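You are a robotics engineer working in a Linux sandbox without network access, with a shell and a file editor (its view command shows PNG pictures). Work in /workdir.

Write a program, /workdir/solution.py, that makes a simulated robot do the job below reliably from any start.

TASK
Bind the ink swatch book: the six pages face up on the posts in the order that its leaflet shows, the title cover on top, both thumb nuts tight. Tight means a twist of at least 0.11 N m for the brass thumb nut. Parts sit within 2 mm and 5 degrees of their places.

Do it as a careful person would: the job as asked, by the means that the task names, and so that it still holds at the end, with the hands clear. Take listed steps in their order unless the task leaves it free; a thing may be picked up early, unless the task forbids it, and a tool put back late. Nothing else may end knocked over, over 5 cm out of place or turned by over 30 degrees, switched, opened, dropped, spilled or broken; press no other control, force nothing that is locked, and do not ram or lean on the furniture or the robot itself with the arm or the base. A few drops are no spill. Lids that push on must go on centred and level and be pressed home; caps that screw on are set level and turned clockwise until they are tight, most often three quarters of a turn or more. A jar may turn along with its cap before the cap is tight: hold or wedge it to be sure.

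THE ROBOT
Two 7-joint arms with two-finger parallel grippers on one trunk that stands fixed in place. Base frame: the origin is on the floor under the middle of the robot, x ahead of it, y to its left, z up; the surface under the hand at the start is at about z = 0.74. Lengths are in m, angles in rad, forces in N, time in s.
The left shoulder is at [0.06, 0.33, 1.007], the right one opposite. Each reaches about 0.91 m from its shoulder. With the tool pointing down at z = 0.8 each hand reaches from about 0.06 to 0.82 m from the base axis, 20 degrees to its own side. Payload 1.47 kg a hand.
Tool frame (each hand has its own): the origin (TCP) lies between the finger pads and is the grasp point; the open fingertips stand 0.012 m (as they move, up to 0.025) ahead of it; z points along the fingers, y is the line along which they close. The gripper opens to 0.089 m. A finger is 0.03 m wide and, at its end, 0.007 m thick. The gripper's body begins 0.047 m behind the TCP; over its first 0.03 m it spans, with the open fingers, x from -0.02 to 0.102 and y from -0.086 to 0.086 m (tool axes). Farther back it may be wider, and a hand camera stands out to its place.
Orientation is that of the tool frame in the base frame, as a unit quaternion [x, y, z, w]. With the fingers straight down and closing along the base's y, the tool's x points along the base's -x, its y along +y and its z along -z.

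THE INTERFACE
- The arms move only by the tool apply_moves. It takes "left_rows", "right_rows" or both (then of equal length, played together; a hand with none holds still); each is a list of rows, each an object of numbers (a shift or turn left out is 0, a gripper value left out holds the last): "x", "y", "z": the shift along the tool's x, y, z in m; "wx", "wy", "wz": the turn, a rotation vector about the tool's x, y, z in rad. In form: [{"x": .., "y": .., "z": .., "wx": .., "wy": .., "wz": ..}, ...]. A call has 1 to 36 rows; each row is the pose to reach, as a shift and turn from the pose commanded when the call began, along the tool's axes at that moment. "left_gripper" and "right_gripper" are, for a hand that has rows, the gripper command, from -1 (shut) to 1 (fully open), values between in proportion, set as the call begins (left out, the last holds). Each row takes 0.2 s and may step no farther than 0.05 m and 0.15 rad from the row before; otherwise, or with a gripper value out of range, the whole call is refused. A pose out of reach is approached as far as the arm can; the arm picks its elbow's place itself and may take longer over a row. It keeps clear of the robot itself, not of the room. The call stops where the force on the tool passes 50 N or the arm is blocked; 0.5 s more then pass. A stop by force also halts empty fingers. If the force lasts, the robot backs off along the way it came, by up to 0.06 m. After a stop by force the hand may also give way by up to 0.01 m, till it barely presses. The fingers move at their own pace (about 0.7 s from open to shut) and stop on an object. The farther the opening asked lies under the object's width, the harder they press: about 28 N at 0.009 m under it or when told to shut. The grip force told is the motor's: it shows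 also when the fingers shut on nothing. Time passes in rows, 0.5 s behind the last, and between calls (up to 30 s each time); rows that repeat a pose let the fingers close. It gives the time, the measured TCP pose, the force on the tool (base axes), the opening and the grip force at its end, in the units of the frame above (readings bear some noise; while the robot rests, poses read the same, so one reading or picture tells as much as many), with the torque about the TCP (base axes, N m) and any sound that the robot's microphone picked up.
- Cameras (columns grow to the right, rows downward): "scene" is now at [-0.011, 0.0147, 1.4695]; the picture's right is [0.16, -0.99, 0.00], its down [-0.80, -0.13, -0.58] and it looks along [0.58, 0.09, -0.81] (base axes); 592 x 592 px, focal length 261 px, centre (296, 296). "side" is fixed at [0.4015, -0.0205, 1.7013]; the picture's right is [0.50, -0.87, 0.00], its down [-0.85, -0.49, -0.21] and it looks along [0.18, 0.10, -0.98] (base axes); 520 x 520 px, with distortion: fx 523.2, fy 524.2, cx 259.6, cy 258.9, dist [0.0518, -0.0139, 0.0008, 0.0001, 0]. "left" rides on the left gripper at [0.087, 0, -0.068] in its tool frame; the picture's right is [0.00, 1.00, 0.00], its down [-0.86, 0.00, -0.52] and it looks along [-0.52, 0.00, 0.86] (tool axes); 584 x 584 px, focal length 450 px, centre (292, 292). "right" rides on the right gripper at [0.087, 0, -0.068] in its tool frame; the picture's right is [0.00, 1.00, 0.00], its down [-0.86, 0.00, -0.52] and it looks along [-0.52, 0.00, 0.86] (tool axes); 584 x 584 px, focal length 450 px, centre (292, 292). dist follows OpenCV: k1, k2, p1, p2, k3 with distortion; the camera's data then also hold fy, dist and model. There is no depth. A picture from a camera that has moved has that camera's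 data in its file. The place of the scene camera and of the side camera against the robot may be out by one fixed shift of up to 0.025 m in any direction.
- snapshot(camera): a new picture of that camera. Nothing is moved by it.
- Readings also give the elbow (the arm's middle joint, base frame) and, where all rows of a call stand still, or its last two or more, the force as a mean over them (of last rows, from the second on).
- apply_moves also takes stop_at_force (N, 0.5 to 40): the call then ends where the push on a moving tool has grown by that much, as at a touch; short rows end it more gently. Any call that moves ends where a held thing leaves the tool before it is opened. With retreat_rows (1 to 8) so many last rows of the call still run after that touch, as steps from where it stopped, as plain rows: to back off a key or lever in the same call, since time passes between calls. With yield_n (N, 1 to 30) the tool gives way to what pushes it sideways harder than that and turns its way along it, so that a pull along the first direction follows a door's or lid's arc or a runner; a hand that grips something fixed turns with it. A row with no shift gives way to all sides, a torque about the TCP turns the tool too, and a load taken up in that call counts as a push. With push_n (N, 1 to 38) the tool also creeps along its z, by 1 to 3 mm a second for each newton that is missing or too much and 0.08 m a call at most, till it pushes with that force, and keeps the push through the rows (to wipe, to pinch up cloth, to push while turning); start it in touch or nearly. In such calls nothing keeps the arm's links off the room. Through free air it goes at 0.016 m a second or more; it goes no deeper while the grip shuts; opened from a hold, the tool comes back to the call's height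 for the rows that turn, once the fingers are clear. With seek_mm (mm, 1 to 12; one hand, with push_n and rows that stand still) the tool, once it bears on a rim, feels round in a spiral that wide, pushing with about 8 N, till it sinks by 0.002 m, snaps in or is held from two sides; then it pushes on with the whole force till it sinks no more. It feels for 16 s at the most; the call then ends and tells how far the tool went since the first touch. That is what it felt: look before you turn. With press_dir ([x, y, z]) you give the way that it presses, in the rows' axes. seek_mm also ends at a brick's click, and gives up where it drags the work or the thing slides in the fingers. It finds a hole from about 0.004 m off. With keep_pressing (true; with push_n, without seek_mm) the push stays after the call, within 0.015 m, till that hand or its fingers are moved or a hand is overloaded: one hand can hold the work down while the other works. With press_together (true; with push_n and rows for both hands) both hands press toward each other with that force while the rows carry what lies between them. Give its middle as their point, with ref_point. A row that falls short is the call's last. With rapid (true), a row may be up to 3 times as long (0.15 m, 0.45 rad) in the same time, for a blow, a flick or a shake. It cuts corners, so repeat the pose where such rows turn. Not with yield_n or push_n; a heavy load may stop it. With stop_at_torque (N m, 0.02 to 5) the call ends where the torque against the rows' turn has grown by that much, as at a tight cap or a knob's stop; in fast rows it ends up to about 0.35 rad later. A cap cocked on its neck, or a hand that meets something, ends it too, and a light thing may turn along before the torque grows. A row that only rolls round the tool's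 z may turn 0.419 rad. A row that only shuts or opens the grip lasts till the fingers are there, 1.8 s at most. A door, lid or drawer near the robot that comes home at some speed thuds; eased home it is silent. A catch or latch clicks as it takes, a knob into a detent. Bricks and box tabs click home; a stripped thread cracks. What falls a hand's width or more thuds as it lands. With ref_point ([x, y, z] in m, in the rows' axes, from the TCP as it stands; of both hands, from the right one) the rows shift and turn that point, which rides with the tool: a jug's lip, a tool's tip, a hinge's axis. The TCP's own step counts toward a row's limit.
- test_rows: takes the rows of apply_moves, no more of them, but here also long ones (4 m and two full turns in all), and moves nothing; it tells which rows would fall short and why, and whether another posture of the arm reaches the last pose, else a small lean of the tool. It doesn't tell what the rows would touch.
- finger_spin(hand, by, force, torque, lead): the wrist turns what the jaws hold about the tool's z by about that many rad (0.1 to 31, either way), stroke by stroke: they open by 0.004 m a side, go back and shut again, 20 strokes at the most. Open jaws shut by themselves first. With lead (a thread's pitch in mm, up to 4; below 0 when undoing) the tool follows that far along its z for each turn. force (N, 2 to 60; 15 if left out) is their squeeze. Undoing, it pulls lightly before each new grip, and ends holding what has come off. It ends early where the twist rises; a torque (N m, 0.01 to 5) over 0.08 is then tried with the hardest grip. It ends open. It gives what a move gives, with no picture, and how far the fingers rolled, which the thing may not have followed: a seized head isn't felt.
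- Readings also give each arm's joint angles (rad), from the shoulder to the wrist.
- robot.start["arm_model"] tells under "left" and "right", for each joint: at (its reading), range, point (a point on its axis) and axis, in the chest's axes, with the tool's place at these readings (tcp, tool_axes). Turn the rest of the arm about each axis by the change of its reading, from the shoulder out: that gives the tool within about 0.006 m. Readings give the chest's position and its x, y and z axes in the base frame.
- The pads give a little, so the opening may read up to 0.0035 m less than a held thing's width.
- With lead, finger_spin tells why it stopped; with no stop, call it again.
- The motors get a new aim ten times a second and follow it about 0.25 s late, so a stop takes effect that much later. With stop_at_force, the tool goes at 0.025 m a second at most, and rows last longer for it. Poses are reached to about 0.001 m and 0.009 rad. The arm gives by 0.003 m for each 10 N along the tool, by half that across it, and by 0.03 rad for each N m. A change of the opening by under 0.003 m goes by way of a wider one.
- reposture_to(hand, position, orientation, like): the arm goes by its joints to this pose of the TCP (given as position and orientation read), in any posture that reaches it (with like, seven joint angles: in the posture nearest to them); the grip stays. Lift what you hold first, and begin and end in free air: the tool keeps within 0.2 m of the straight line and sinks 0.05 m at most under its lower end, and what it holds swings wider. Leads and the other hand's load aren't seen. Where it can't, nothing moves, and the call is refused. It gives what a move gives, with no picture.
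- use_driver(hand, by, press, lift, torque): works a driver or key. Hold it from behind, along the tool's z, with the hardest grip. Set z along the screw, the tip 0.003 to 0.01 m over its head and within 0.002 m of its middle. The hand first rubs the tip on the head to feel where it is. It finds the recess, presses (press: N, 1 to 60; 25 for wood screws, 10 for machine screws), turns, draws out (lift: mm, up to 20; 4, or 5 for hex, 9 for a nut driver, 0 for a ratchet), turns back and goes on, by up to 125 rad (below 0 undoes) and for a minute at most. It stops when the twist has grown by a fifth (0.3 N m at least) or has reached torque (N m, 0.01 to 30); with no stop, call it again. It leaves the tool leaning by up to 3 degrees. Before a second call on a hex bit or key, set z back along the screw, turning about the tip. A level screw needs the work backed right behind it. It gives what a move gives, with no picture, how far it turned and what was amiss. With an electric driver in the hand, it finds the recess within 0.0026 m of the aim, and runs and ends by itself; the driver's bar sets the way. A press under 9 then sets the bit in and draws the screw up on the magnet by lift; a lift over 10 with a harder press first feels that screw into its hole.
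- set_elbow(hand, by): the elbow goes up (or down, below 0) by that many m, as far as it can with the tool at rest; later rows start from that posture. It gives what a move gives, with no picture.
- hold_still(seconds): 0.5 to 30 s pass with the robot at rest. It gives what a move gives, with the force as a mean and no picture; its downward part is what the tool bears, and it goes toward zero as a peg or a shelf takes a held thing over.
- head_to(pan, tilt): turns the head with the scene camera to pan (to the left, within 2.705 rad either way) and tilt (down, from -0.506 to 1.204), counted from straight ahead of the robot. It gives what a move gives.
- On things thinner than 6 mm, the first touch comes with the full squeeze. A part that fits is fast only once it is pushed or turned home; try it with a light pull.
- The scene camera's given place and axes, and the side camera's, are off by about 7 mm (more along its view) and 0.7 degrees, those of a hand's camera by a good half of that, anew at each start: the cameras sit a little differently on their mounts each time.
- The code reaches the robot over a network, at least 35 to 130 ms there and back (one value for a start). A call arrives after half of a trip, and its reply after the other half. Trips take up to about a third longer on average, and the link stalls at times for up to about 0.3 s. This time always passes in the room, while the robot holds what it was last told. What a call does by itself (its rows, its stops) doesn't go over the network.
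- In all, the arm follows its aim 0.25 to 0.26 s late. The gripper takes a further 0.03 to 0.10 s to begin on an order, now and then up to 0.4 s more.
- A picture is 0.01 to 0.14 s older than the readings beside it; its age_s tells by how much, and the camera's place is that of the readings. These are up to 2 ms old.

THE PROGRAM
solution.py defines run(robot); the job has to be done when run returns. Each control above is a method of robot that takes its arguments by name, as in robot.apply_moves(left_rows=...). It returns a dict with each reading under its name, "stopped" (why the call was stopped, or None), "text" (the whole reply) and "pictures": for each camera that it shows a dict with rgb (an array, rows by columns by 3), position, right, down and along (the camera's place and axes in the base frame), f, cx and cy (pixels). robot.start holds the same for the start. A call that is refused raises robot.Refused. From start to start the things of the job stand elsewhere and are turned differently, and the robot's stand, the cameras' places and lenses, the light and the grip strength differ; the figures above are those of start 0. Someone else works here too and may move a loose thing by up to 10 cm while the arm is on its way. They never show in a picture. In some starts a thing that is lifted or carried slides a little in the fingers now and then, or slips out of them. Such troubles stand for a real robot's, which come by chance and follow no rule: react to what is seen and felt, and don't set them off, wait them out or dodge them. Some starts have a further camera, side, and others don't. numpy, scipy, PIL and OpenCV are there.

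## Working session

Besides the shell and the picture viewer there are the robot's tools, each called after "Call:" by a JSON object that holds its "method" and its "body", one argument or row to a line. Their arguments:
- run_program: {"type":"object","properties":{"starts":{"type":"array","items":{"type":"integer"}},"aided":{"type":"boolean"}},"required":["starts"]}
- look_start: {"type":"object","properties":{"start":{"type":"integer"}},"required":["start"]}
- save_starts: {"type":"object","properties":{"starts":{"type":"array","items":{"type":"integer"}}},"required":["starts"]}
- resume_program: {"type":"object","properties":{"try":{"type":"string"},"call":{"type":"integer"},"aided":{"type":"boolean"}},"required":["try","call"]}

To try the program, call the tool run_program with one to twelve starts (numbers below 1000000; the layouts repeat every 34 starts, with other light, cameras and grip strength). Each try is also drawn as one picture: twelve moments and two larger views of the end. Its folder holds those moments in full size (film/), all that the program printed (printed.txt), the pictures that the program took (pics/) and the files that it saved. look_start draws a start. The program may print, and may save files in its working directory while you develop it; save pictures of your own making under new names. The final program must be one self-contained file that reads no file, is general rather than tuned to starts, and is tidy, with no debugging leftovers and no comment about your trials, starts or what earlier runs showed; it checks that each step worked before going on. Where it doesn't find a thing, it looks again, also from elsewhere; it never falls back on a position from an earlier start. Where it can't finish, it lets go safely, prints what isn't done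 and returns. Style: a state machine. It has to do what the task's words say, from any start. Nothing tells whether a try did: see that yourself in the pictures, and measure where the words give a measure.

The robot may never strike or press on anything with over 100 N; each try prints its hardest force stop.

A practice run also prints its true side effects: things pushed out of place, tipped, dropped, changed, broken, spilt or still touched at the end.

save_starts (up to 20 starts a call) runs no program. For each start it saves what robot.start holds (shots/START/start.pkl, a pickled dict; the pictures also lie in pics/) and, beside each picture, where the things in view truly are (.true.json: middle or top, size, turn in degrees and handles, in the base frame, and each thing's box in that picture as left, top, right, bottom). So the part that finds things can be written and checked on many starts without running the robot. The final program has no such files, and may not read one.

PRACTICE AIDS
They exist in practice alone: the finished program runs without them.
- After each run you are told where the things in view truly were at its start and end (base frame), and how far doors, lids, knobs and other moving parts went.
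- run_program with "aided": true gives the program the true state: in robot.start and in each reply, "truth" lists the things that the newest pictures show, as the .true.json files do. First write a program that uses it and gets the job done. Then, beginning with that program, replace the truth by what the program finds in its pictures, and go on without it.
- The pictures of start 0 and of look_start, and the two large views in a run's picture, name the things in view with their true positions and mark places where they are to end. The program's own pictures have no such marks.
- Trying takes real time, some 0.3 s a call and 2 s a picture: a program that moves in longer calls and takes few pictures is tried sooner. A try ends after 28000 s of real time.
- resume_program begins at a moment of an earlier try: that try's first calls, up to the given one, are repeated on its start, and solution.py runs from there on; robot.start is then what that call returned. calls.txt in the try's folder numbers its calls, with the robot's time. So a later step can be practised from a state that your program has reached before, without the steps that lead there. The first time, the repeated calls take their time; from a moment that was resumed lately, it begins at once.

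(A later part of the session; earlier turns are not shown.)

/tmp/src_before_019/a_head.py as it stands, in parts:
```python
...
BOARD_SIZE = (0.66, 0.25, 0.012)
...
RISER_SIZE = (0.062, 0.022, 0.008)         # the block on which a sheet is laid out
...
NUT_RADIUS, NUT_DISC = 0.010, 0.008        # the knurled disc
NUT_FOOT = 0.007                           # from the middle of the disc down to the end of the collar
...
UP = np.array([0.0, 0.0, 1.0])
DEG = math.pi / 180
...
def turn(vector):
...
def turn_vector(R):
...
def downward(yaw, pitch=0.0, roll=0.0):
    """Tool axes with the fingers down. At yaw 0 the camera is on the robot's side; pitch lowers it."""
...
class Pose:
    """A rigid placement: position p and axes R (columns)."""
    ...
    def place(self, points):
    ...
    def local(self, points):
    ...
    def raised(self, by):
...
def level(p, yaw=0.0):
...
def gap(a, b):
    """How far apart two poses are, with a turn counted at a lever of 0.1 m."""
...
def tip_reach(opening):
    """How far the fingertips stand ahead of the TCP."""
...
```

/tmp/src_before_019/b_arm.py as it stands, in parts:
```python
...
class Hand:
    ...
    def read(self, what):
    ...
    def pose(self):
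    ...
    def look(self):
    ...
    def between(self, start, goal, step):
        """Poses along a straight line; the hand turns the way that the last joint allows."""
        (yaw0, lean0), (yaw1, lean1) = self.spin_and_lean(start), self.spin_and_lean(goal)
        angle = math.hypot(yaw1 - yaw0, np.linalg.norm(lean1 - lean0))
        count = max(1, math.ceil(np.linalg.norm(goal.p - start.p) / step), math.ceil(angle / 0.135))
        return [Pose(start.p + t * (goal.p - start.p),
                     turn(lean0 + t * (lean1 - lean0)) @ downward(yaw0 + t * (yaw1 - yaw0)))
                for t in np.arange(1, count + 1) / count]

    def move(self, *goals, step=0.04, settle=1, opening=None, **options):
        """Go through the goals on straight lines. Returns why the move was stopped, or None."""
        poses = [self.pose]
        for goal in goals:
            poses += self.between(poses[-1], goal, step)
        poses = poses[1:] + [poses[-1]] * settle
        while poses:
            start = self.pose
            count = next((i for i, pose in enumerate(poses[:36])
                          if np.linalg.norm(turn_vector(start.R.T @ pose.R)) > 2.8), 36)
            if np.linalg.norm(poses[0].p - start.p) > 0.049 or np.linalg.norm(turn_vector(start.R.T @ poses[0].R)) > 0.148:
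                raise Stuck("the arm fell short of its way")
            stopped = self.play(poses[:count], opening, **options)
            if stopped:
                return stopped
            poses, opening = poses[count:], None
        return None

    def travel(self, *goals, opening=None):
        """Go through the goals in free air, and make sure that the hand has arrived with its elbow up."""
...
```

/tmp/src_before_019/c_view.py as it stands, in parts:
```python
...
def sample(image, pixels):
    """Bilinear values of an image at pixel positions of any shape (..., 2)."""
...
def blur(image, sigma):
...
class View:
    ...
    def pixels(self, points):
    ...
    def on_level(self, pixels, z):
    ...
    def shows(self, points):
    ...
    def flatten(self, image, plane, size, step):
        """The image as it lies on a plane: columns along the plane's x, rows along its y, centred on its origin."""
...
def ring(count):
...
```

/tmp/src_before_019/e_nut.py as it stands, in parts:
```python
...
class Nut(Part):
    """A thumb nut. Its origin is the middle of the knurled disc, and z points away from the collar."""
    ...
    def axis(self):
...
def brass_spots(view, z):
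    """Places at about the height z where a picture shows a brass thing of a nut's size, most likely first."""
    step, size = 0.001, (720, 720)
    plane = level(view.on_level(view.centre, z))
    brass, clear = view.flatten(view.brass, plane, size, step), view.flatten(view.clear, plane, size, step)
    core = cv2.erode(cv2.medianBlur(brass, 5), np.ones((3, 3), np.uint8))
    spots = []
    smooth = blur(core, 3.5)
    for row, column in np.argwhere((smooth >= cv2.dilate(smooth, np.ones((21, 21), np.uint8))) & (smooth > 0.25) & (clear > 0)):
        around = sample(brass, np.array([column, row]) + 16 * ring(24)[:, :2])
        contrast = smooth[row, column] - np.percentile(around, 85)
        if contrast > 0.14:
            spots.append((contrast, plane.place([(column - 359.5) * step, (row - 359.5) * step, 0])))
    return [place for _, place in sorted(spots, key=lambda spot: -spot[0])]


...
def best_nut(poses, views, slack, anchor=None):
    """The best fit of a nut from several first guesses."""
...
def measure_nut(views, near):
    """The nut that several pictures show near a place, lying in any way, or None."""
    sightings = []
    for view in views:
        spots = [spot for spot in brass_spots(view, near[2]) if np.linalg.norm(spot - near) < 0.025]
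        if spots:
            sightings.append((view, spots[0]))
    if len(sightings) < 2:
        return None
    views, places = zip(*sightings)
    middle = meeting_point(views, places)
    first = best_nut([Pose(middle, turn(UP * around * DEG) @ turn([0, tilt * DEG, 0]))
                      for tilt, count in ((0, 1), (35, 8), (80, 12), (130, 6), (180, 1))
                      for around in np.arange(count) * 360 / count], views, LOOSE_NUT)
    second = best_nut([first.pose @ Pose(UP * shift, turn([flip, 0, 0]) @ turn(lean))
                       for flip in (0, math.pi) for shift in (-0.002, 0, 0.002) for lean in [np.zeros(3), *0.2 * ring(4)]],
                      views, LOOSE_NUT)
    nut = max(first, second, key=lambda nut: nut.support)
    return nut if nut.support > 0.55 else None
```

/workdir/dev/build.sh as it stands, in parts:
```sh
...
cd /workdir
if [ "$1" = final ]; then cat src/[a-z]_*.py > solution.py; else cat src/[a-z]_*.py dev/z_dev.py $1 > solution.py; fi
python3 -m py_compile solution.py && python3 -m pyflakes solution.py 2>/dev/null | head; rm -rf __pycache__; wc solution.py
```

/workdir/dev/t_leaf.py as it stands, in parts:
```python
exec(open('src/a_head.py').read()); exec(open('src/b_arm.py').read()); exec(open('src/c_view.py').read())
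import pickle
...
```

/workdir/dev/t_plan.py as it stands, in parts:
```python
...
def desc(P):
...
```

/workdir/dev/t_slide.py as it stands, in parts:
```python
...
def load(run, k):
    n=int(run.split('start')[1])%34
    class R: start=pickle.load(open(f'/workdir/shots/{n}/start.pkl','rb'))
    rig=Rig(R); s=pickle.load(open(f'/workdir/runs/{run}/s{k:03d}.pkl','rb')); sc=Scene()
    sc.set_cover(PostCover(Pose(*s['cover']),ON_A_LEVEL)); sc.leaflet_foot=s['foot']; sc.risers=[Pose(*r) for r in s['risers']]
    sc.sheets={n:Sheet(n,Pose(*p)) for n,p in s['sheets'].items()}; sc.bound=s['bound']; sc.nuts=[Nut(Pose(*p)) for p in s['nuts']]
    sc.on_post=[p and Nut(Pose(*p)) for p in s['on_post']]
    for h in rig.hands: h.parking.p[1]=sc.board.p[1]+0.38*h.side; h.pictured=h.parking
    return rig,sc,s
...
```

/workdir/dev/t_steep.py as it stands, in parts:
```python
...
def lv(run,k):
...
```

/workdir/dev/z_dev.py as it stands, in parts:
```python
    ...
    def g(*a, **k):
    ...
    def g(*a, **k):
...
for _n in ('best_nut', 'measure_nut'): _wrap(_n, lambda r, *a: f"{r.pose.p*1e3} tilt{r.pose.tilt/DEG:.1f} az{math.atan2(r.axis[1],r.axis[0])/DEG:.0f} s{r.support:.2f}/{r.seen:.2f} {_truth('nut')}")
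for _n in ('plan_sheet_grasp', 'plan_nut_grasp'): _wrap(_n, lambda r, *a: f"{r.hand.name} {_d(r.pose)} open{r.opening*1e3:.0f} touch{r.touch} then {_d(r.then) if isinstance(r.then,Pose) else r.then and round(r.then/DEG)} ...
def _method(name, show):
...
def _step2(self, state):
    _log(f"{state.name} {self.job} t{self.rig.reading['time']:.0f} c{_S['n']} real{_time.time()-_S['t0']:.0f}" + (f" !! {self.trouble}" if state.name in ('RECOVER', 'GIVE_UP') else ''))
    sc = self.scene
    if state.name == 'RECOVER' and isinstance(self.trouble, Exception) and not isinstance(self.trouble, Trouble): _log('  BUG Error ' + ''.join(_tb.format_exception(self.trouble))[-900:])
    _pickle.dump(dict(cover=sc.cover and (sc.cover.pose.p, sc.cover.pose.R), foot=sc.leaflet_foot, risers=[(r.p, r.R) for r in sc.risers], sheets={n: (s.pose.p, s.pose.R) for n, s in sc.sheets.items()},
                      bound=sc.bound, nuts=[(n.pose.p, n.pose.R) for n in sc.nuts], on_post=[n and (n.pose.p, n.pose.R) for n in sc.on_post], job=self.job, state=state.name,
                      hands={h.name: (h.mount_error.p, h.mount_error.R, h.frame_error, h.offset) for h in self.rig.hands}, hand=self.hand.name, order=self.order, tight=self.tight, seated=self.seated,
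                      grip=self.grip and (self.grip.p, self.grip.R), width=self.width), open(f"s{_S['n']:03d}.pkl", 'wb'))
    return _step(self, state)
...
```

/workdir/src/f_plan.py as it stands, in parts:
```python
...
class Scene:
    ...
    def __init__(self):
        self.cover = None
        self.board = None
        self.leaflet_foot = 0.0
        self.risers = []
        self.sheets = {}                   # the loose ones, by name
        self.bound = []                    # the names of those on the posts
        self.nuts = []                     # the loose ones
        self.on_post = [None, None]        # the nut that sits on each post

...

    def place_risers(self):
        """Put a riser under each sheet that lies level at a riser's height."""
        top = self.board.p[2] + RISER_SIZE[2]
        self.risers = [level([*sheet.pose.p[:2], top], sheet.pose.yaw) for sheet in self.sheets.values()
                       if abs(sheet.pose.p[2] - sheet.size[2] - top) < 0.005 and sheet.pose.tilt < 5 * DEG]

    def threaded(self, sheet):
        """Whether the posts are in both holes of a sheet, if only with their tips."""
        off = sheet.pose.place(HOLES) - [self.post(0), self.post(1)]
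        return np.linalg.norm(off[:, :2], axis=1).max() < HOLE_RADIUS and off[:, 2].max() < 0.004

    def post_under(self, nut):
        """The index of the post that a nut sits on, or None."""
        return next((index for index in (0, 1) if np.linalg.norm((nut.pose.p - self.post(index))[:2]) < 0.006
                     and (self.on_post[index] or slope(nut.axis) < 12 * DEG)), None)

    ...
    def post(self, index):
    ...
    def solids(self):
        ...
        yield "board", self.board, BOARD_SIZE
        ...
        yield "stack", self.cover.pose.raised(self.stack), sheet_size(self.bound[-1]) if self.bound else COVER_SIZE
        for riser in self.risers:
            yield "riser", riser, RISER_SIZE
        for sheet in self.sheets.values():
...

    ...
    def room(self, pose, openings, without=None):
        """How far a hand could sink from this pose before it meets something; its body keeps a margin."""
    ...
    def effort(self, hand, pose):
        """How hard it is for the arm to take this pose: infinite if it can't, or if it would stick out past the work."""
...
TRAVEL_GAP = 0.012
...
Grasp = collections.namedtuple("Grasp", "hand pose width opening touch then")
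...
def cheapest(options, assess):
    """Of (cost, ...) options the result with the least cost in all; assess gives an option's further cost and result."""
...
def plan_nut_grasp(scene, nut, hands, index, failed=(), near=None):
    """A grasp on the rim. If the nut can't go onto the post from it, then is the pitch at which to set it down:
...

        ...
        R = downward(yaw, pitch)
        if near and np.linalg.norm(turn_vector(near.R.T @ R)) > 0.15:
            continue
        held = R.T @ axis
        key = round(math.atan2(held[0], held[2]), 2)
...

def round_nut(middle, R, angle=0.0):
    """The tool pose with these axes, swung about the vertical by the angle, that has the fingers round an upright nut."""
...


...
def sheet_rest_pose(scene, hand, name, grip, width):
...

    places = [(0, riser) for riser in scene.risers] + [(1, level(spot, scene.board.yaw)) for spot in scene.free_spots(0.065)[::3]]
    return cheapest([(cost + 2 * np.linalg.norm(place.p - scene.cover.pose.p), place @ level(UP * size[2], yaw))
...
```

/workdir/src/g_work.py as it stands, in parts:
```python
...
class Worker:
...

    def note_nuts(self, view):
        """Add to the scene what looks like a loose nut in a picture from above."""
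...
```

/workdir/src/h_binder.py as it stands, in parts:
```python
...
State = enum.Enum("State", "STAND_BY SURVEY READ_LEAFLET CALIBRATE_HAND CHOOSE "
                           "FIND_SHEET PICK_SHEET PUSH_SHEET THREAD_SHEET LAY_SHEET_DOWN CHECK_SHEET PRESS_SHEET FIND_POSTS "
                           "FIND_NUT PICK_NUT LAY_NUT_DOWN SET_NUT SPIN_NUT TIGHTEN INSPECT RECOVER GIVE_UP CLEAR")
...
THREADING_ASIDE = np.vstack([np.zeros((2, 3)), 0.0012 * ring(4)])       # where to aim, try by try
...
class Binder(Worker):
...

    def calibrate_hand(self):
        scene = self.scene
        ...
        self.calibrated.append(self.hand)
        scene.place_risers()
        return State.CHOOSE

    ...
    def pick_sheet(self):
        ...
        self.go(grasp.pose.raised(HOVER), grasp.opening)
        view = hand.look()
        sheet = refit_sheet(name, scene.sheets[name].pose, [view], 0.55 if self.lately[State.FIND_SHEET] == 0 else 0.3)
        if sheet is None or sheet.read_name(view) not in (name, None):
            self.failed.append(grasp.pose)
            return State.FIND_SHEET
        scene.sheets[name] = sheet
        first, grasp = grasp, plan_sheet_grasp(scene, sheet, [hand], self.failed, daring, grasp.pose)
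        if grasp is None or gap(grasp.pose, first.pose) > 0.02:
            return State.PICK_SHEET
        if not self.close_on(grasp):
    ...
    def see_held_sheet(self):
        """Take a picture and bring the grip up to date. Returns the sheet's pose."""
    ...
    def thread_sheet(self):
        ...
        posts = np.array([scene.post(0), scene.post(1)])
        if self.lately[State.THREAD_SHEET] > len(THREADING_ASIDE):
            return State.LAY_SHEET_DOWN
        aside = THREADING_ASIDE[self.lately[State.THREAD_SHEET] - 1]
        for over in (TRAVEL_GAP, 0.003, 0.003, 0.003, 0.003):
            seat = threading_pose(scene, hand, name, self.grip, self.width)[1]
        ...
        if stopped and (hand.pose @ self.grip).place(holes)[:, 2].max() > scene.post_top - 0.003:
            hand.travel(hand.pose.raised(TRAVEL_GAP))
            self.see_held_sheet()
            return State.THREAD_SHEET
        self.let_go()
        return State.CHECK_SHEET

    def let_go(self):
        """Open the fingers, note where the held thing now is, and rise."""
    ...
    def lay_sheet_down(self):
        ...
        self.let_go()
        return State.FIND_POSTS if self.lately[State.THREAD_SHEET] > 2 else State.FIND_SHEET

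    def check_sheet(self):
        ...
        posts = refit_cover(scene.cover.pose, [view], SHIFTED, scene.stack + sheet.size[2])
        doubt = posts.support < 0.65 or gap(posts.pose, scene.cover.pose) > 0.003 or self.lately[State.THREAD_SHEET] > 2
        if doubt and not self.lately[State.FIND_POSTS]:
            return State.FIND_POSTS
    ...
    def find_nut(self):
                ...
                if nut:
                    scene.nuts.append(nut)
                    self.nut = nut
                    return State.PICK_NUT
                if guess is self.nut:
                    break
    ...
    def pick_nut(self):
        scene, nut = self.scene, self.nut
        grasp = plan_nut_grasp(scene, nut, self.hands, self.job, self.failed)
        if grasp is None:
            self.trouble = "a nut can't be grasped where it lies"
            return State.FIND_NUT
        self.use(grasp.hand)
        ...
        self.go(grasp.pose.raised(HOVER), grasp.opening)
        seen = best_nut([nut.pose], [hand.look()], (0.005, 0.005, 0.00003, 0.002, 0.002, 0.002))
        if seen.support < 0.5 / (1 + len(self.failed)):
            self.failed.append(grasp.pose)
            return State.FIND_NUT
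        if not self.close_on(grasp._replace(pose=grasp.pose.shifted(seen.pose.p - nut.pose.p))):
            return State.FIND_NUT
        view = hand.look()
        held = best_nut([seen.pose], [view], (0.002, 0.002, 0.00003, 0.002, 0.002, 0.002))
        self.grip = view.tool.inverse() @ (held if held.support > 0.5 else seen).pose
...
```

View /tmp/m.png

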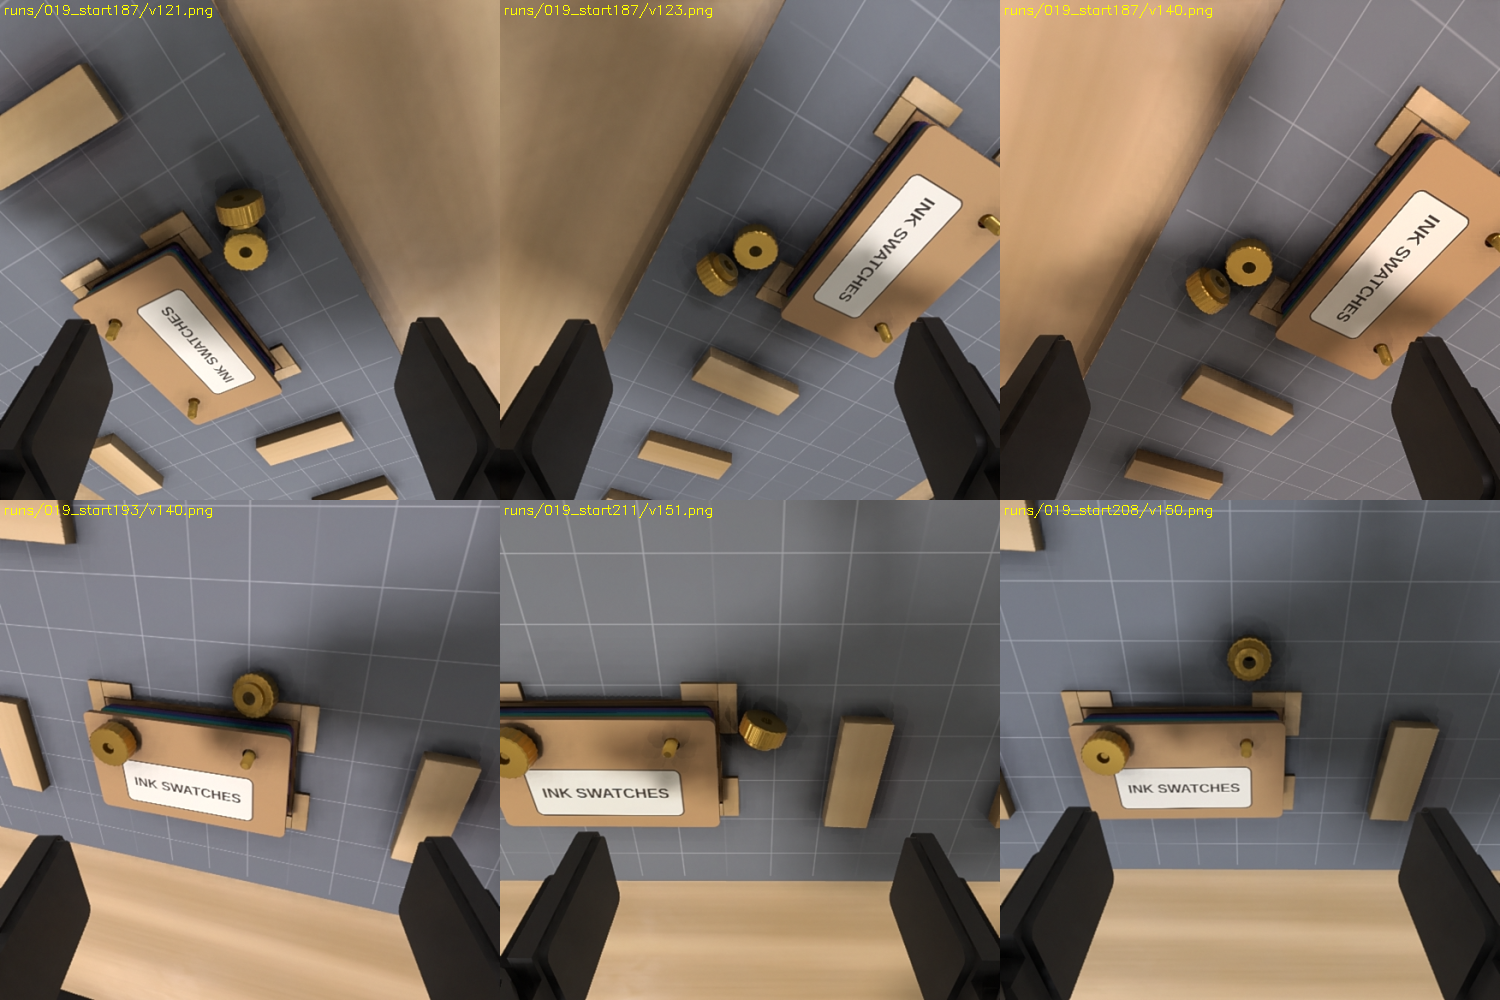

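```bash
cd /workdir; python3 dev/brief.py 019_start214 'RECOVER title' 60 | cut -c1-150 | grep -v "^FIND\|^PICK"
```

```text
RECOVER title t440 c315 !! dropped on purpose
LOOK v112  find title [678.5 126.3 761.4] yaw-92.2 tilt10.7 s0.99
 find title [678.5 126.3 761.5] yaw-92.2 tilt10.8 s0.99
 plan_sheet_grasp: None
PUSH_SHEET title t445 c318
 plan_push: left [676.2 65.4 779.5] y178 p-0 r0 shift [ 1.2 32. -0. ] touchFalse
 c320 t453 l n14 [677. 64.2 777.7] y178 p-0 r0 o0.0 g22 F[ 1.4 0.8 -0.1] t_force=3.5 
 c321 t456 l n10 [677.4 97.3 778.6] y178 p-0 r0 o0.0 g23 F[ 0. 0. -0.7] t_force=8.0 
 c322 t457 l n5 [678.5 84. 778. ] y178 p-0 r0 o0.0 g22 F[0.2 0. 0. ] t_force=8.0 
LOOK v113  find title [675. 154.8 761.2] yaw-91.4 tilt9.8 s0.97
 find 
 plan_sheet_grasp: left [675. 154.8 776.1] y-91 p0 r-0 open67 touchTrue then [601.1 71.4 797.3] y-90 p0 r-6
LOOK v114  refit_sheet: title [675.9 153.9 760.7] yaw-91.4 tilt8.9 s0.87/1.00 T[676. 154. 758.] yaw-91.0 tilt9
 plan_sheet_grasp: left [675.9 153.8 776.2] y-91 p-1 r-0 open67 touchTrue then [602. 71.4 798.7] y-90 p0 r-9
 c330 t474 l n11 [676.7 153.1 779.8] y-92 p-1 r0 o66.8 g0 F[-0.6 0.6 1.4] t_force=3.5 STOP row 5: the force on the tool changed by as much as was aske
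 c331 t475 l n1 [678. 153.1 783.7] y-92 p-0 r1 o43.7 g2 F[ 2.1 -0.2 4.2] gripper=-0.03 
 c332 t476 l n1 [677.8 153.1 783.8] y-92 p-0 r1 o67.0 g0 F[-0.7 -0.7 0.3] gripper=0.51 
LOOK v115  find title [671.3 154.5 761. ] yaw-92.5 tilt8.9 s0.97
 find 
 plan_sheet_grasp: left [671.8 166.6 776.1] y-93 p0 r0 open67 touchTrue then [602. 83.4 798.7] y-90 p0 r-9
LOOK v116  refit_sheet: title [671.8 153.7 760.4] yaw-92.5 tilt8.2 s0.85/1.00 T[672. 154. 758.] yaw-93.0 tilt8
 plan_sheet_grasp: left [672.4 165.5 776.2] y-93 p-1 r0 open67 touchTrue then [601.8 83.4 798.3] y-90 p0 r-8
 c339 t492 l n12 [674.3 165.1 779.5] y-93 p-0 r0 o67.0 g0 F[-0.2 1.1 0.7] t_force=3.5 STOP row 7: the force on the tool changed by as much as was aske
 c340 t494 l n1 [676.2 165.1 784. ] y-93 p-1 r1 o43.6 g1 F[1.3 0. 4.5] gripper=-0.02 
 c341 t495 l n1 [676.2 165.1 784. ] y-93 p-1 r1 o67.2 g0 F[-0.1 -0.2 0.4] gripper=0.52 
LOOK v117  find title [667.9 155.1 756.9] yaw-93.4 tilt1.6 s0.98
 find 
 plan_sheet_grasp: left [667.9 155.1 775.9] y-93 p-0 r0 open68 touchTrue then [599.6 71.4 794.1] y-90 p0 r-0
LOOK v118  refit_sheet: title [668.2 153.9 756.8] yaw-93.3 tilt0.7 s0.90/1.00 T[668. 154. 753.] yaw-93.0 tilt0
 plan_sheet_grasp: left [668.2 153.9 775.9] y-93 p-0 r0 open68 touchTrue then [599.6 71.4 794.2] y-90 p0 r-0
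 c349 t511 l n11 [667.4 154.1 779.2] y-93 p0 r1 o68.0 g0 F[0.5 0.3 0.5] t_force=3.5 STOP row 7: the force on the tool changed by as much as was asked;
 c350 t512 l n1 [666.3 154.6 779. ] y-93 p-0 r0 o44.1 g0 F[0. 1. 1.2] gripper=-0.01 
 c351 t513 l n1 [663.9 154. 775.2] y-93 p0 r-0 o67.7 g0 F[-3.3 0.1 -2.1] gripper=0.53 
LOOK v119  find title [667.6 154.7 756.5] yaw-93.3 tilt1.6 s0.97
 find 
 plan_sheet_grasp: left [668.3 166.7 775.9] y-93 p-0 r0 open68 touchTrue then [599.6 83.4 794.5] y-90 p0 r-0
LOOK v120  refit_sheet: title [668. 153.9 756.8] yaw-93.2 tilt0.8 s0.91/1.00 T[668. 154. 753.] yaw-93.0 tilt0
 plan_sheet_grasp: left [668.7 165.9 775.9] y-93 p-0 r0 open68 touchTrue then [599.6 83.4 794.3] y-90 p0 r-0
 c360 t529 l n12 [670.5 165.4 779. ] y-93 p-0 r1 o68.2 g0 F[-0.6 -0.3 0.4] t_force=3.5 STOP row 7: the force on the tool changed by as much as was ask
 c361 t530 l n1 [673.1 165.3 783.6] y-93 p0 r1 o44.9 g2 F[ 2.5 -0.4 5. ] gripper=-0.01 
 c362 t532 l n1 [673.1 165.3 783.8] y-93 p0 r1 o67.7 g0 F[ 0.1 -0.3 0.2] gripper=0.53 
next line 685
```

```bash
cd /workdir; python3 dev/mont.py /tmp/m.png 3 500 runs/019_start214/v112.png runs/019_start214/v114.png runs/019_start214/v118.png; grep -h "place_risers\|CALIB" runs/019_start214/log.txt; python3 - <<'EOF'
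import pickle,glob,numpy as np
s=pickle.load(open('/workdir/runs/019_start214/s318.pkl','rb')); print([r[0].round(4) for r in s['risers']], s['cover'][0], s['hands'])
EOF
grep "calibrate:" runs/019_start214/log.txt; python3 dev/brief.py 019_start214 685 70 | cut -c1-150 | grep  "plan_push\|find t\|^ c.*gripper=-\|t_force=8" | head -30
```

```text
CALIBRATE_HAND None t18 c7 real27
CALIBRATE_HAND None t42 c21 real70
[array([ 0.59  , -0.0439,  0.7619]), array([0.5899, 0.356 , 0.7619]), array([0.5901, 0.1858, 0.7619]), array([0.59  , 0.2708, 0.7619]), array([ 0.59  , -0.129 ,  0.7619]), array([ 0.5901, -0.2141,  0.7619])] [0.59961015 0.07140222 0.75692576] {'left': (array([-0.00116618,  0.00292187, -0.00443073]), array([[ 9.99999514e-01,  4.00368817e-04, -9.01156082e-04],
       [-4.07295201e-04,  9.99970279e-01, -7.69909402e-03],
       [ 8.98046822e-04,  7.69945731e-03,  9.99969955e-01]]), array([0., 0., 0.]), array([-0.00029157, -0.00036789, -0.00049143])), 'right': (array([ 0.00461824, -0.00075041,  0.00290629]), array([[ 0.9999706 , -0.00571605,  0.00511218],
       [ 0.00577108,  0.99992487, -0.01081465],
       [-0.00504998,  0.01084384,  0.99992845]]), array([-0.00037815,  0.00125031,  0.00167591]), array([ 0.00016802, -0.00035912, -0.00052573]))}
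      calibrate: mount [-1.2  2.9 -4.4] [ 0.4 -0.1 -0. ] green [590.  270.8 764.4] yaw-177.9 tilt0.0 s0.95; purple [590.1 185.8 764.7] yaw-1.9 tilt0.0 s0.89; teal [589.9 356.  764.6] yaw1.0 tilt0.0 s0.89
      calibrate: mount [ 4.6 -0.8  2.9] [0.6 0.3 0.3] blue [ 590.5 -215.4  762.7] yaw178.1 tilt0.0 s0.90; black [ 590.4 -130.2  762.6] yaw3.1 tilt0.0 s0.93; red [590.4 -45.2 762.9] yaw-3.0 tilt0.0 s0.94
LOOK v121  find title [667.7 154.7 756.5] yaw-93.3 tilt1.5 s0.98
 plan_push: left [664.3 93.8 778.3] y177 p-0 r0 shift [ 0.6 11. -0. ] touchTrue
 c369 t548 l n5 [666.6 107.2 777. ] y177 p0 r-0 o0.1 g22 F[-0.5 -2.6 2.8] t_force=8.0 
 c370 t549 l n3 [666.9 106.8 776.9] y177 p0 r-0 o0.1 g22 F[-0.7 2.6 3. ] t_force=8.0 
LOOK v122  find title [668.4 164.3 756.4] yaw-93.3 tilt1.4 s0.98
 c379 t564 l n1 [672.3 165. 783.4] y-93 p-0 r1 o44.9 g2 F[1.2 0.9 4.8] gripper=-0.01 
LOOK v124  find title [668.5 164.2 756.8] yaw-93.3 tilt1.3 s0.98
 c389 t583 l n1 [671.6 152.5 783.5] y87 p-0 r-1 o44.1 g2 F[3. 0.3 4.9] gripper=-0.01 
LOOK v126  find title [668.3 164. 756.6] yaw-93.3 tilt1.4 s0.98
 plan_push: left [671.9 224.9 778.3] y177 p-0 r0 shift [ -0.6 -11. 0. ] touchTrue
 c397 t600 l n5 [671.9 216.5 776.8] y177 p-0 r-0 o0.0 g22 F[0.3 3.3 4.2] t_force=8.0 
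 c398 t601 l n2 [671.9 216.5 776.8] y177 p-0 r0 o0.0 g22 F[ 0.5 -0.5 3.8] t_force=8.0 
LOOK v127  find title [668.4 160.2 756.6] yaw-93.0 tilt1.3 s0.98
 c407 t616 l n1 [671.7 158.8 783.7] y-93 p-0 r0 o44.4 g2 F[ 2.1 -0.1 4.1] gripper=-0.01 
LOOK v129  find title [668.4 160. 756.6] yaw-93.0 tilt1.3 s0.98
 c416 t634 l n1 [671.8 170.9 783.4] y-93 p0 r1 o44.6 g1 F[0.4 0.6 6. ] gripper=-0.01 
```

View /tmp/m.png

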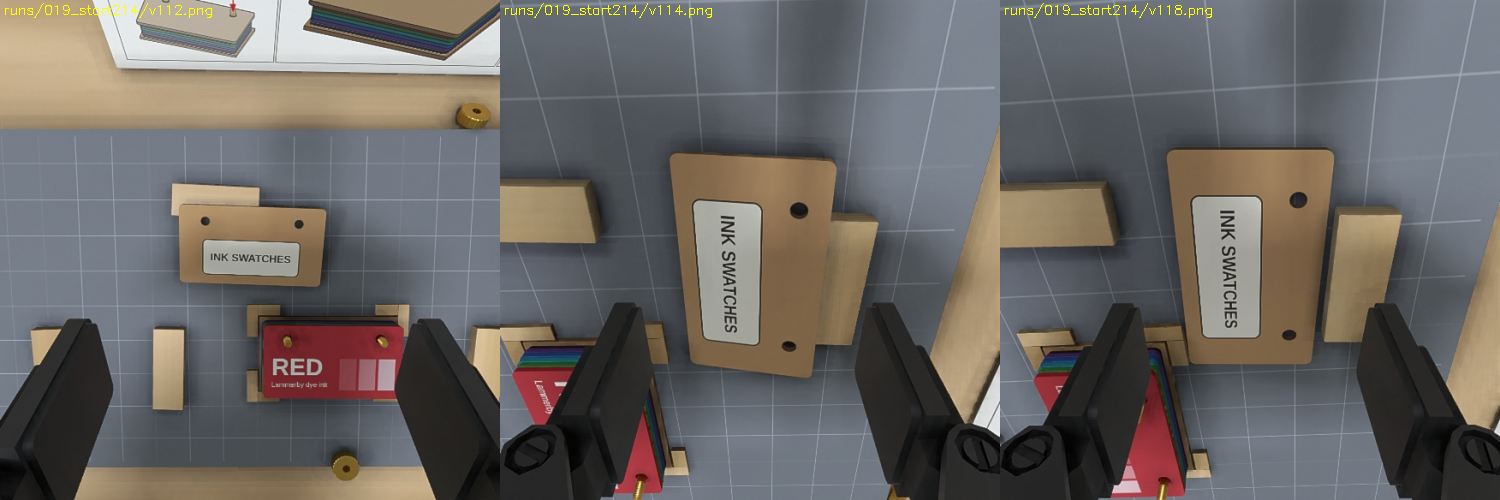

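```bash
cd /workdir; python3 - <<'EOF'
p='src/b_arm.py'; s=open(p).read()
old=s[s.index("        angle = math.hypot(yaw1 - yaw0"):s.index("    def move(self")]
s=s.replace(old,'''
        def poses(count):
            return [Pose(start.p + t * (goal.p - start.p), turn(lean0 + t * (lean1 - lean0)) @ downward(yaw0 + t * (yaw1 - yaw0)))
                    for t in np.arange(count + 1) / count]
        rough = poses(8)
        angle = 8 * max(np.linalg.norm(turn_vector(a.R.T @ b.R)) for a, b in zip(rough, rough[1:]))
        return poses(max(1, math.ceil(np.linalg.norm(goal.p - start.p) / step), math.ceil(angle / 0.135)))[1:]

''')
open(p,'w').write(s)

p='src/f_plan.py'; s=open(p).read()
s=s.replace("        self.risers = []\n","        self.risers = {}                   # by the name of the sheet that was laid out on each\n")
old=s[s.index("    def place_risers"):s.index("    def threaded")]
s=s.replace(old,'''    def put_riser_under(self, sheet):
        self.risers[sheet.name] = level([*sheet.pose.p[:2], self.board.p[2] + RISER_SIZE[2]], sheet.pose.yaw)

''')
s=s.replace("for riser in self.risers:","for riser in self.risers.values():").replace("for riser in scene.risers]","for riser in scene.risers.values()]")
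s=s.replace('''def round_nut(''','''def plan_nut_rescue(scene, nut, hands, failed):
    """Any grasp, on the rim or across the faces, by which a nut that is hemmed in can be taken to a free spot."""
    flat = abs(nut.axis[2]) > math.cos(25 * DEG)
    azimuth = math.degrees(math.atan2(nut.axis[1], nut.axis[0]))
    holds = [(yaw, 2 * NUT_RADIUS, nut.pose.p) for yaw in (range(0, 360, 15) if flat else (azimuth, azimuth + 180))]
    if abs(nut.axis[2]) < 0.5:
        holds += [(azimuth + side, NUT_FOOT + NUT_DISC / 2, nut.pose.place(UP * (NUT_DISC / 2 - NUT_FOOT) / 2)) for side in (90, 270)]

    def assess(hand, tool, width, opening, pitch):
        if scene.room(tool, (width, opening), nut) < 0.0009:
            return math.inf, None
        cost = scene.effort(hand, tool) + sum(gap(tool, other) < 0.03 for other in failed)
        return cost, Grasp(hand, tool, width, opening, False, pitch)

    options = []
    for (yaw, width, middle), pitch, x, depth, play in itertools.product(
            holds, (0, -15, -30), (0, -6, 6, -10, 10, -12, 12), (5, 3, 1.5, 0)[:3 + flat], (0.005, 0.003)):
        R = downward(yaw * DEG, pitch * DEG)
        tool = Pose(middle - R @ [x / 1000, 0, tip_reach(width) - depth / 1000], R)
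        cost = 0.02 * abs(pitch) + 0.08 * abs(x) + 0.2 * (5 - depth) + 0.3 * (play < 0.005)
        options += [(cost, hand, tool, width, width + 2 * play, pitch * DEG) for hand in hands]
    return cheapest(options, assess)


def round_nut(''',1)
open(p,'w').write(s)

p='src/h_binder.py'; s=open(p).read()
s=s.replace('THREAD_SHEET LAY_SHEET_DOWN','THREAD_SHEET BACK_OFF LAY_SHEET_DOWN')
s=s.replace('''        scene.place_risers()
''','''        for sheet in scene.sheets.values():
            scene.put_riser_under(sheet)
''')
s=s.replace('''        scene.sheets[name] = sheet
        first, grasp''','''        scene.sheets[name] = sheet
        if not self.tries[State.FIND_SHEET, name]:
            scene.put_riser_under(sheet)
        first, grasp''')
s=s.replace('''        if self.lately[State.THREAD_SHEET] > len(THREADING_ASIDE):
            return State.LAY_SHEET_DOWN
        aside = THREADING_ASIDE[self.lately[State.THREAD_SHEET] - 1]
''','''        aside = THREADING_ASIDE[self.lately[State.BACK_OFF] % len(THREADING_ASIDE)]
''')
s=s.replace('''            hand.travel(hand.pose.raised(TRAVEL_GAP))
            self.see_held_sheet()
            return State.THREAD_SHEET
        self.let_go()
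        return State.CHECK_SHEET
''','''            return State.BACK_OFF
        self.let_go()
        return State.CHECK_SHEET

    def back_off(self):
        """Lift a sheet whose holes have missed the posts."""
        self.hand.travel(self.hand.pose.raised(TRAVEL_GAP))
        self.see_held_sheet()
        return State.THREAD_SHEET if self.lately[State.BACK_OFF] < len(THREADING_ASIDE) else State.LAY_SHEET_DOWN
''')
s=s.replace("if self.lately[State.THREAD_SHEET] > 2 else State.FIND_SHEET","if self.lately[State.BACK_OFF] > 1 else State.FIND_SHEET")
s=s.replace("or self.lately[State.THREAD_SHEET] > 2\n","or self.lately[State.BACK_OFF] > 1\n")
s=s.replace('''        grasp = plan_nut_grasp(scene, nut, self.hands, self.job, self.failed)
        if grasp is None:
            self.trouble = "a nut can't be grasped where it lies"
''','''        grasp = plan_nut_grasp(scene, nut, self.hands, self.job, self.failed) or plan_nut_rescue(scene, nut, self.hands, self.failed)
        if grasp is None:
            self.trouble = "a nut can't be grasped where it lies"
            self.nut = next((other for other in scene.nuts if other is not nut), nut)
''')
open(p,'w').write(s)

p='dev/z_dev.py'; s=open(p).read()
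s=s.replace("for r in sc.risers]","for r in sc.risers.values()]").replace("('plan_sheet_grasp', 'plan_nut_grasp')","('plan_sheet_grasp', 'plan_nut_grasp', 'plan_nut_rescue')")
open(p,'w').write(s)
p='dev/t_slide.py'; s=open(p).read()
s=s.replace("sc.risers=[Pose(*r) for r in s['risers']]","sc.risers=dict(enumerate(Pose(*r) for r in s['risers']))")
open(p,'w').write(s)
EOF
grep -n "near" src/f_plan.py | grep -i nut; grep -n "plan_nut_grasp(" src/*.py; dev/build.sh; cat dev/t_steep.py | head -20; cat > /tmp/t2.py <<'EOF'
import sys; sys.path.insert(0,'/workdir/dev')
from t_slide import *
np.set_printoptions(precision=1,linewidth=220)
for run,k in (('019_start193',441),('019_start211',433),('019_start208',454),('019_start187',400)):
    rig,sc,s=load(run,k); nut=sc.nuts[-1]; c=sc.cover.pose
    t=time.time(); g=plan_nut_rescue(sc,nut,rig.hands,[])
    print(run,c.local(nut.pose.p)*1e3,nut.pose.tilt/DEG,g and (g.hand.name,desc(g.pose),g.pose.local(nut.pose.p)*1e3,g.width,g.opening),time.time()-t)
EOF
cd dev; python3 /tmp/t2.py
```

```text
312:def plan_nut_grasp(scene, nut, hands, index, failed=(), near=None):
src/f_plan.py:312:def plan_nut_grasp(scene, nut, hands, index, failed=(), near=None):
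src/h_binder.py:354:        grasp = plan_nut_grasp(scene, nut, self.hands, self.job, self.failed) or plan_nut_rescue(scene, nut, self.hands, self.failed)
  2210  13235 112970 solution.py
from off import *
import re
class FH:
    def __init__(s,d): s.opening=d['opening']; s.mount_error=Pose(d['mp'],d['mR']); s.frame_error=d['fe']; s.name=d['hand']
def lv(run,k):
    d=pickle.load(open(f'/workdir/runs/{run}/v{k:03d}.pkl','rb')); pic=dict(d['meta']); pic['rgb']=cv2.imread(f'/workdir/runs/{run}/v{k:03d}.png')[...,::-1]
    return View(pic,FH(d)),d['truth']
def cases(batch):
    for d in sorted(glob.glob(f'/workdir/runs/{batch}*')):
        run=d.split('/')[-1]; state=None; seen={}
        for l in open(d+'/log.txt'):
            if re.match('[A-Z]',l): state=l.split()[:2]
            m=re.search(r'LOOK v(\d+)',l)
            if m and state[0]=='FIND_SHEET':
                k=int(m.group(1)); T=[t for t in pickle.load(open(f'{d}/v{k:03d}.pkl','rb'))['truth'] if state[1] in t['name']]
                if T and 14<T[0].get('tilt',0)<75:
                    key=(state[1],T[0]['tilt']//3); seen[key]=seen.get(key,0)+1
                    if seen[key]<=3: yield run,k,state[1],T[0]
if __name__=='__main__':
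    C=list(cases(sys.argv[1])); print(len(C))
019_start193 [30.5 39.8  3.7] 166.28656011153416 ('left', 'y180 p-0', array([-6. ,  0. , 23.8]), 0.02, 0.03) 0.4729762077331543
019_start211 [69.7 18.5  7.4] 89.40073270168118 ('right', 'y-110 p-0', array([ 6. ,  1.5, 19.9]), 0.011, 0.020999999999999998) 0.04593682289123535
019_start208 [33.6 53.7  1. ] 180.0 ('left', 'y180 p-0', array([ 0. ,  0. , 22.3]), 0.02, 0.03) 0.13973689079284668
019_start187 [ 31.  -51.7   4.2] 0.0 ('right', 'y-0 p-0', array([ 0. ,  0. , 22.3]), 0.02, 0.03) 0.12692022323608398
```

```bash
cd /workdir; python3 - <<'EOF'
p='src/f_plan.py'; s=open(p).read()
s=s.replace("def plan_nut_grasp(scene, nut, hands, index, failed=(), near=None):","def plan_nut_grasp(scene, nut, hands, index, failed):")
s=s.replace('''        if near and np.linalg.norm(turn_vector(near.R.T @ R)) > 0.15:
            continue
''','')
open(p,'w').write(s)
EOF
cat > /tmp/t3.py <<'EOF'
import sys; sys.path.insert(0,'/workdir/dev')
from t_steep import *
np.set_printoptions(precision=0,linewidth=220)
def spots(view, z, pc, win, r=16, sig=3.5):
    step, size = 0.001, (720, 720)
    plane = level(view.on_level(view.centre, z))
    brass, clear = view.flatten(view.brass, plane, size, step), view.flatten(view.clear, plane, size, step)
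    core = cv2.erode(cv2.medianBlur(brass, 5), np.ones((3, 3), np.uint8))
    out = []
    smooth = blur(core, sig)
    for row, column in np.argwhere((smooth >= cv2.dilate(smooth, np.ones((win, win), np.uint8))) & (smooth > 0.25) & (clear > 0)):
        around = sample(brass, np.array([column, row]) + r * ring(24)[:, :2])
        contrast = smooth[row, column] - np.percentile(around, pc)
        if contrast > 0.14:
            out.append((contrast, plane.place([(column - 359.5) * step, (row - 359.5) * step, 0])))
    return sorted(out, key=lambda spot: -spot[0])
if __name__=='__main__':
  for k in (121,122,123,124,126,127,140):
    v,T=lv('019_start187',k)
    for pc in (85,70): print(k,pc,[(round(float(c),2),p[:2]*1e3) for c,p in spots(v,0.758,pc,21)][:6])
  for pc in (85,75,70,65):
    hit=tot=false=0
    for d in sorted(glob.glob('/workdir/runs/01[689]*')):
      for k in (1,2):
        v,T=lv(d.split('/')[-1],k)
        N=[np.array(t['centre']) for t in T if 'nut' in t['name']]; C=[np.array(t['centre']) for t in T if 'post' in t['name']]
        S=spots(v,0.757,pc,21)
        for n in N:
            if v.shows(n): tot+=1; hit+=any(np.linalg.norm((p-n)[:2])<0.02 for c,p in S)
        false+=sum(all(np.linalg.norm((p-n)[:2])>0.02 for n in N) and p[0]<0.85 and abs(p[1])<0.55 for c,p in S)
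    print(pc,hit,tot,false)
EOF
cd dev; python3 /tmp/t3.py
```

```text
121 85 [(0.2, array([498.,  90.]))]
121 70 [(0.61, array([498.,  90.])), (0.55, array([491.,  75.]))]
122 85 [(0.51, array([495.,  89.])), (0.47, array([484.,  69.]))]
122 70 [(0.61, array([495.,  89.])), (0.56, array([484.,  69.]))]
123 85 [(0.53, array([489.,  66.])), (0.37, array([498.,  87.]))]
123 70 [(0.6, array([489.,  66.])), (0.59, array([498.,  87.]))]
124 85 [(0.32, array([487.,  70.])), (0.15, array([495.,  86.]))]
124 70 [(0.47, array([487.,  70.])), (0.36, array([495.,  86.]))]
126 85 [(0.41, array([494.,  89.])), (0.21, array([487.,  70.]))]
126 70 [(0.48, array([487.,  70.])), (0.46, array([494.,  89.]))]
127 85 [(0.19, array([498.,  91.]))]
127 70 [(0.61, array([498.,  91.])), (0.55, array([491.,  76.]))]
140 85 [(0.6, array([489.,  65.])), (0.41, array([499.,  87.]))]
140 70 [(0.61, array([489.,  65.])), (0.6, array([499.,  87.]))]
85 83 88 89
75 83 88 116
70 83 88 193
65 83 88 260
```

```bash
cd /workdir; python3 - <<'EOF'
p='src/e_nut.py'; s=open(p).read()
s=s.replace("np.percentile(around, 85)","np.percentile(around, 75)")
s=s.replace('''        spots = [spot for spot in brass_spots(view, near[2]) if np.linalg.norm(spot - near) < 0.025]
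        if spots:
            sightings.append((view, spots[0]))
''','''        expected = sightings[0][1] if sightings else near
        spot = min(brass_spots(view, near[2]), key=lambda spot: np.linalg.norm(spot - expected), default=None)
        if spot is not None and np.linalg.norm(spot - near) < 0.03:
            sightings.append((view, spot))
''')
open(p,'w').write(s)

p='src/g_work.py'; s=open(p).read()
old=s[s.index("    def note_nuts"):s.index("    def calibrate")]
s=s.replace(old,'''    def note_nuts(self, view, apart=0.02):
        """Add to the scene what looks like a loose nut in a picture from above, if it is so far apart from the known ones."""
        scene = self.scene
        for spot in brass_spots(view, scene.board.p[2] + NUT_DISC / 2):
            x, y, _ = scene.board.local(spot)
            posts = view.on_level(view.pixels([scene.post(0), scene.post(1)]), spot[2])
            new = np.linalg.norm(posts - spot, axis=1).min() > 0.02 and not scene.nuts_near(spot, apart)
            if new and y < scene.leaflet_foot and abs(x) < BOARD_SIZE[0] / 2 + 0.2:
                scene.nuts.append(Nut(Pose(spot)))

''')
open(p,'w').write(s)

p='src/f_plan.py'; s=open(p).read()
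s=s.replace('''    def post_under(self, nut):''','''    def nuts_near(self, place, radius):
        return [nut for nut in self.nuts if np.linalg.norm((nut.pose.p - place)[:2]) < radius]

    def post_under(self, nut):''')
open(p,'w').write(s)

p='src/h_binder.py'; s=open(p).read()
s=s.replace('''                if nut:
                    scene.nuts.append(nut)
                    self.nut = nut
''','''                if nut:
                    scene.nuts = [nut] + [other for other in scene.nuts if other not in scene.nuts_near(nut.pose.p, 1.3 * NUT_RADIUS)]
                    self.nut = nut
''')
s=s.replace('''        seen = best_nut([nut.pose], [hand.look()], (0.005, 0.005, 0.00003, 0.002, 0.002, 0.002))
''','''        view = hand.look()
        seen = best_nut([nut.pose], [view], (0.005, 0.005, 0.00003, 0.002, 0.002, 0.002))
''')
s=s.replace('''seen.pose.p - nut.pose.p))):
            return State.FIND_NUT
''','''seen.pose.p - nut.pose.p))):
            self.note_nuts(view, 1.3 * NUT_RADIUS)
            return State.FIND_NUT
''')
open(p,'w').write(s)
EOF
dev/build.sh; cat > /tmp/t4.py <<'EOF'
import sys; sys.path.insert(0,'/workdir/dev')
from t_steep import *
np.set_printoptions(precision=1,linewidth=220)
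for ks,near in (((121,122,123),(.497,.08,.76)),((121,122,123),(.487,.07,.76)),((121,122,123),(.50,.095,.76))):
    n=measure_nut([lv('019_start187',k)[0] for k in ks],np.array(near)); print(n and (n.pose.p*1e3,n.pose.tilt/DEG,n.support))
EOF
cd dev; python3 /tmp/t4.py; cd ..;  python3 dev/brief.py 019_start208 'PICK_NUT 1 t11[5-9]' 70 | grep -v "^FIND\|^PICK" | cut -c1-140 | head -48
```

```text
  2215  13281 113346 solution.py
(array([487.8,  69.3, 762.4]), 88.84750008200415, np.float64(0.8472622478386167))
(array([487.8,  69.3, 762.4]), 88.84750008200415, np.float64(0.8472622478386167))
(array([497.1,  88.9, 759.7]), 3.5991575551580466, np.float64(0.7620817843866171))
 plan_nut_grasp: left [661.7 -8.1 781.3] y-150 p5 r0 open30 touchFalse then -70
LOOK v182 LOOK v183  measure_cover: [599.9 20.5 756.9] yaw-89.3 tilt0.0 s0.91 T[600. 20. 767.] yaw-89.0 tilt0
LOOK v184  best_nut: [654. -12.4 758.3] tilt180.0 az-128 s0.89/1.00 T[654. -13. 757.] yaw-159.0 tilt180 T[617. 52. 778.] yaw-111.0 tilt0
 c533 t1191 l n10 [662.6 -8.2 782.4] y-150 p5 r0 o30.4 g0 F[-0.2 -0.8 0.8] t_force=3.5 
 c534 t1192 l n1 [662.5 -8.3 782.5] y-150 p5 r0 o19.6 g27 F[-0.8 0.4 0.1] gripper=-0.82 
LOOK v185  best_nut: [653.6 -13.1 758.2] tilt180.0 az18 s0.87/0.79 T[654. -13. 758.] yaw-159.0 tilt179 T[617. 52. 778.] yaw-111.0 tilt0
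LAY_NUT_DOWN 1 t1193 c536
 c539 t1203 l n13 [672.9 192.1 779.1] y90 p-70 r0 o19.6 g27 F[-0.9 0.7 3.1] t_force=3.5 
 c540 t1204 l n1 [672.8 192.2 777. ] y90 p-70 r0 o31.6 g0 F[0.9 0.1 0.1] gripper=-0.28 
LOOK v186 LOOK v187 LOOK v188  measure_nut: [675.5 172.3 764.6] tilt89.8 az-89 s0.85/1.00 T[676. 173. 762.] yaw-180.0 tilt90 T[617. 52. 778.
 plan_nut_grasp: right [675.7 158.2 780.8] y-89 p-60 r0 open30 touchFalse then 5
LOOK v189 LOOK v190  measure_cover: [599.8 20.5 756.9] yaw-89.0 tilt0.0 s0.97 T[600. 20. 767.] yaw-89.0 tilt0
LOOK v191  best_nut: [675.8 171.3 764.6] tilt89.8 az-89 s0.81/1.00 T[676. 173. 762.] yaw-180.0 tilt90 T[617. 52. 778.] yaw-111.0 tilt0
 c559 t1243 r n10 [676.2 157.3 781. ] y-89 p-60 r0 o30.4 g0 F[ 0.6 -0.5 0.1] t_force=3.5 
 c560 t1244 r n1 [676.1 157.3 780.9] y-89 p-60 r0 o19.8 g29 F[ 0.3 -0.3 -0.2] gripper=-0.82 
LOOK v192  best_nut: [676.1 171.4 764.6] tilt89.8 az-89 s0.84/0.73 T[676. 173. 762.] yaw-180.0 tilt90 T[617. 52. 778.] yaw-111.0 tilt0
LAY_NUT_DOWN 1 t1245 c562
 c564 t1251 r n7 [ 493.2 -119.4 836.3] y118 p12 r-7 o8.2 g0 F[-0.7 -0.7 0.4] STOP row 2: the held thing left the tool
RECOVER 1 t1251 c564 !! stopped in row 2 (right hand): the held thing left the tool; the commanded pose is now the measured one
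CHOOSE 1 t1252 c565
LOOK v193 LOOK v194 LOOK v195 LOOK v196 LOOK v197 LOOK v198 LOOK v199  measure_nut: [520. -75.7 763.7] tilt90.6 az78 s0.88/1.00 T[520. -77. 
 plan_nut_grasp: right [522.8 -62.4 782.9] y-102 p10 r0 open30 touchFalse then -70
LOOK v200  best_nut: [519.9 -75.5 763.7] tilt90.6 az78 s0.89/1.00 T[520. -77. 762.] yaw167.0 tilt90 T[617. 52. 778.] yaw-111.0 tilt0
 c583 t1285 r n10 [522.6 -62.1 783.2] y-102 p10 r0 o30.1 g0 F[-1.1 0.4 0. ] t_force=3.5 
 c584 t1286 r n1 [522.6 -62.1 783.2] y-102 p10 r0 o20.0 g28 F[ 0.1 -1. -0.1] gripper=-0.82 
LOOK v201  best_nut: [519.7 -75.4 763.7] tilt90.6 az78 s0.74/0.70 T[520. -77. 762.] yaw170.0 tilt90 T[617. 52. 778.] yaw-111.0 tilt0
LAY_NUT_DOWN 1 t1288 c586
 c587 t1290 r n24 [ 576.5 -123. 836.5] y-162 p-3 r34 o8.0 g0 F[ 0.2 0.2 -0.7] STOP row 11: the held thing left the tool
RECOVER 1 t1290 c587 !! stopped in row 11 (right hand): the held thing left the tool; the commanded pose is now the measured one
CHOOSE 1 t1292 c588
LOOK v202 LOOK v203 LOOK v204  measure_nut: [ 563.6 -118. 763.7] tilt89.4 az52 s0.84/1.00 T[ 563. -120. 762.] yaw141.0 tilt90 T[617. 52. 778
 plan_nut_grasp: left [ 571.9 -107.4 781.6] y52 p-55 r0 open30 touchFalse then 10
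LOOK v205 LOOK v206  measure_cover: [599.8 20.4 756.9] yaw-89.4 tilt0.0 s0.89 T[600. 20. 767.] yaw-89.0 tilt0
LOOK v207  best_nut: [ 564.5 -117. 763.7] tilt89.4 az52 s0.68/1.00 T[ 563. -120. 762.] yaw141.0 tilt90 T[617. 52. 778.] yaw-111.0 tilt0
 c604 t1329 l n10 [ 573.1 -106.4 783. ] y52 p-55 r0 o29.6 g0 F[ 1.2 -0.3 0.5] t_force=3.5 
 c605 t1330 l n1 [ 573. -106.9 782.8] y52 p-55 r0 o19.4 g28 F[-1. -1.9 2.6] gripper=-0.82 
LOOK v208 next line 1156
```

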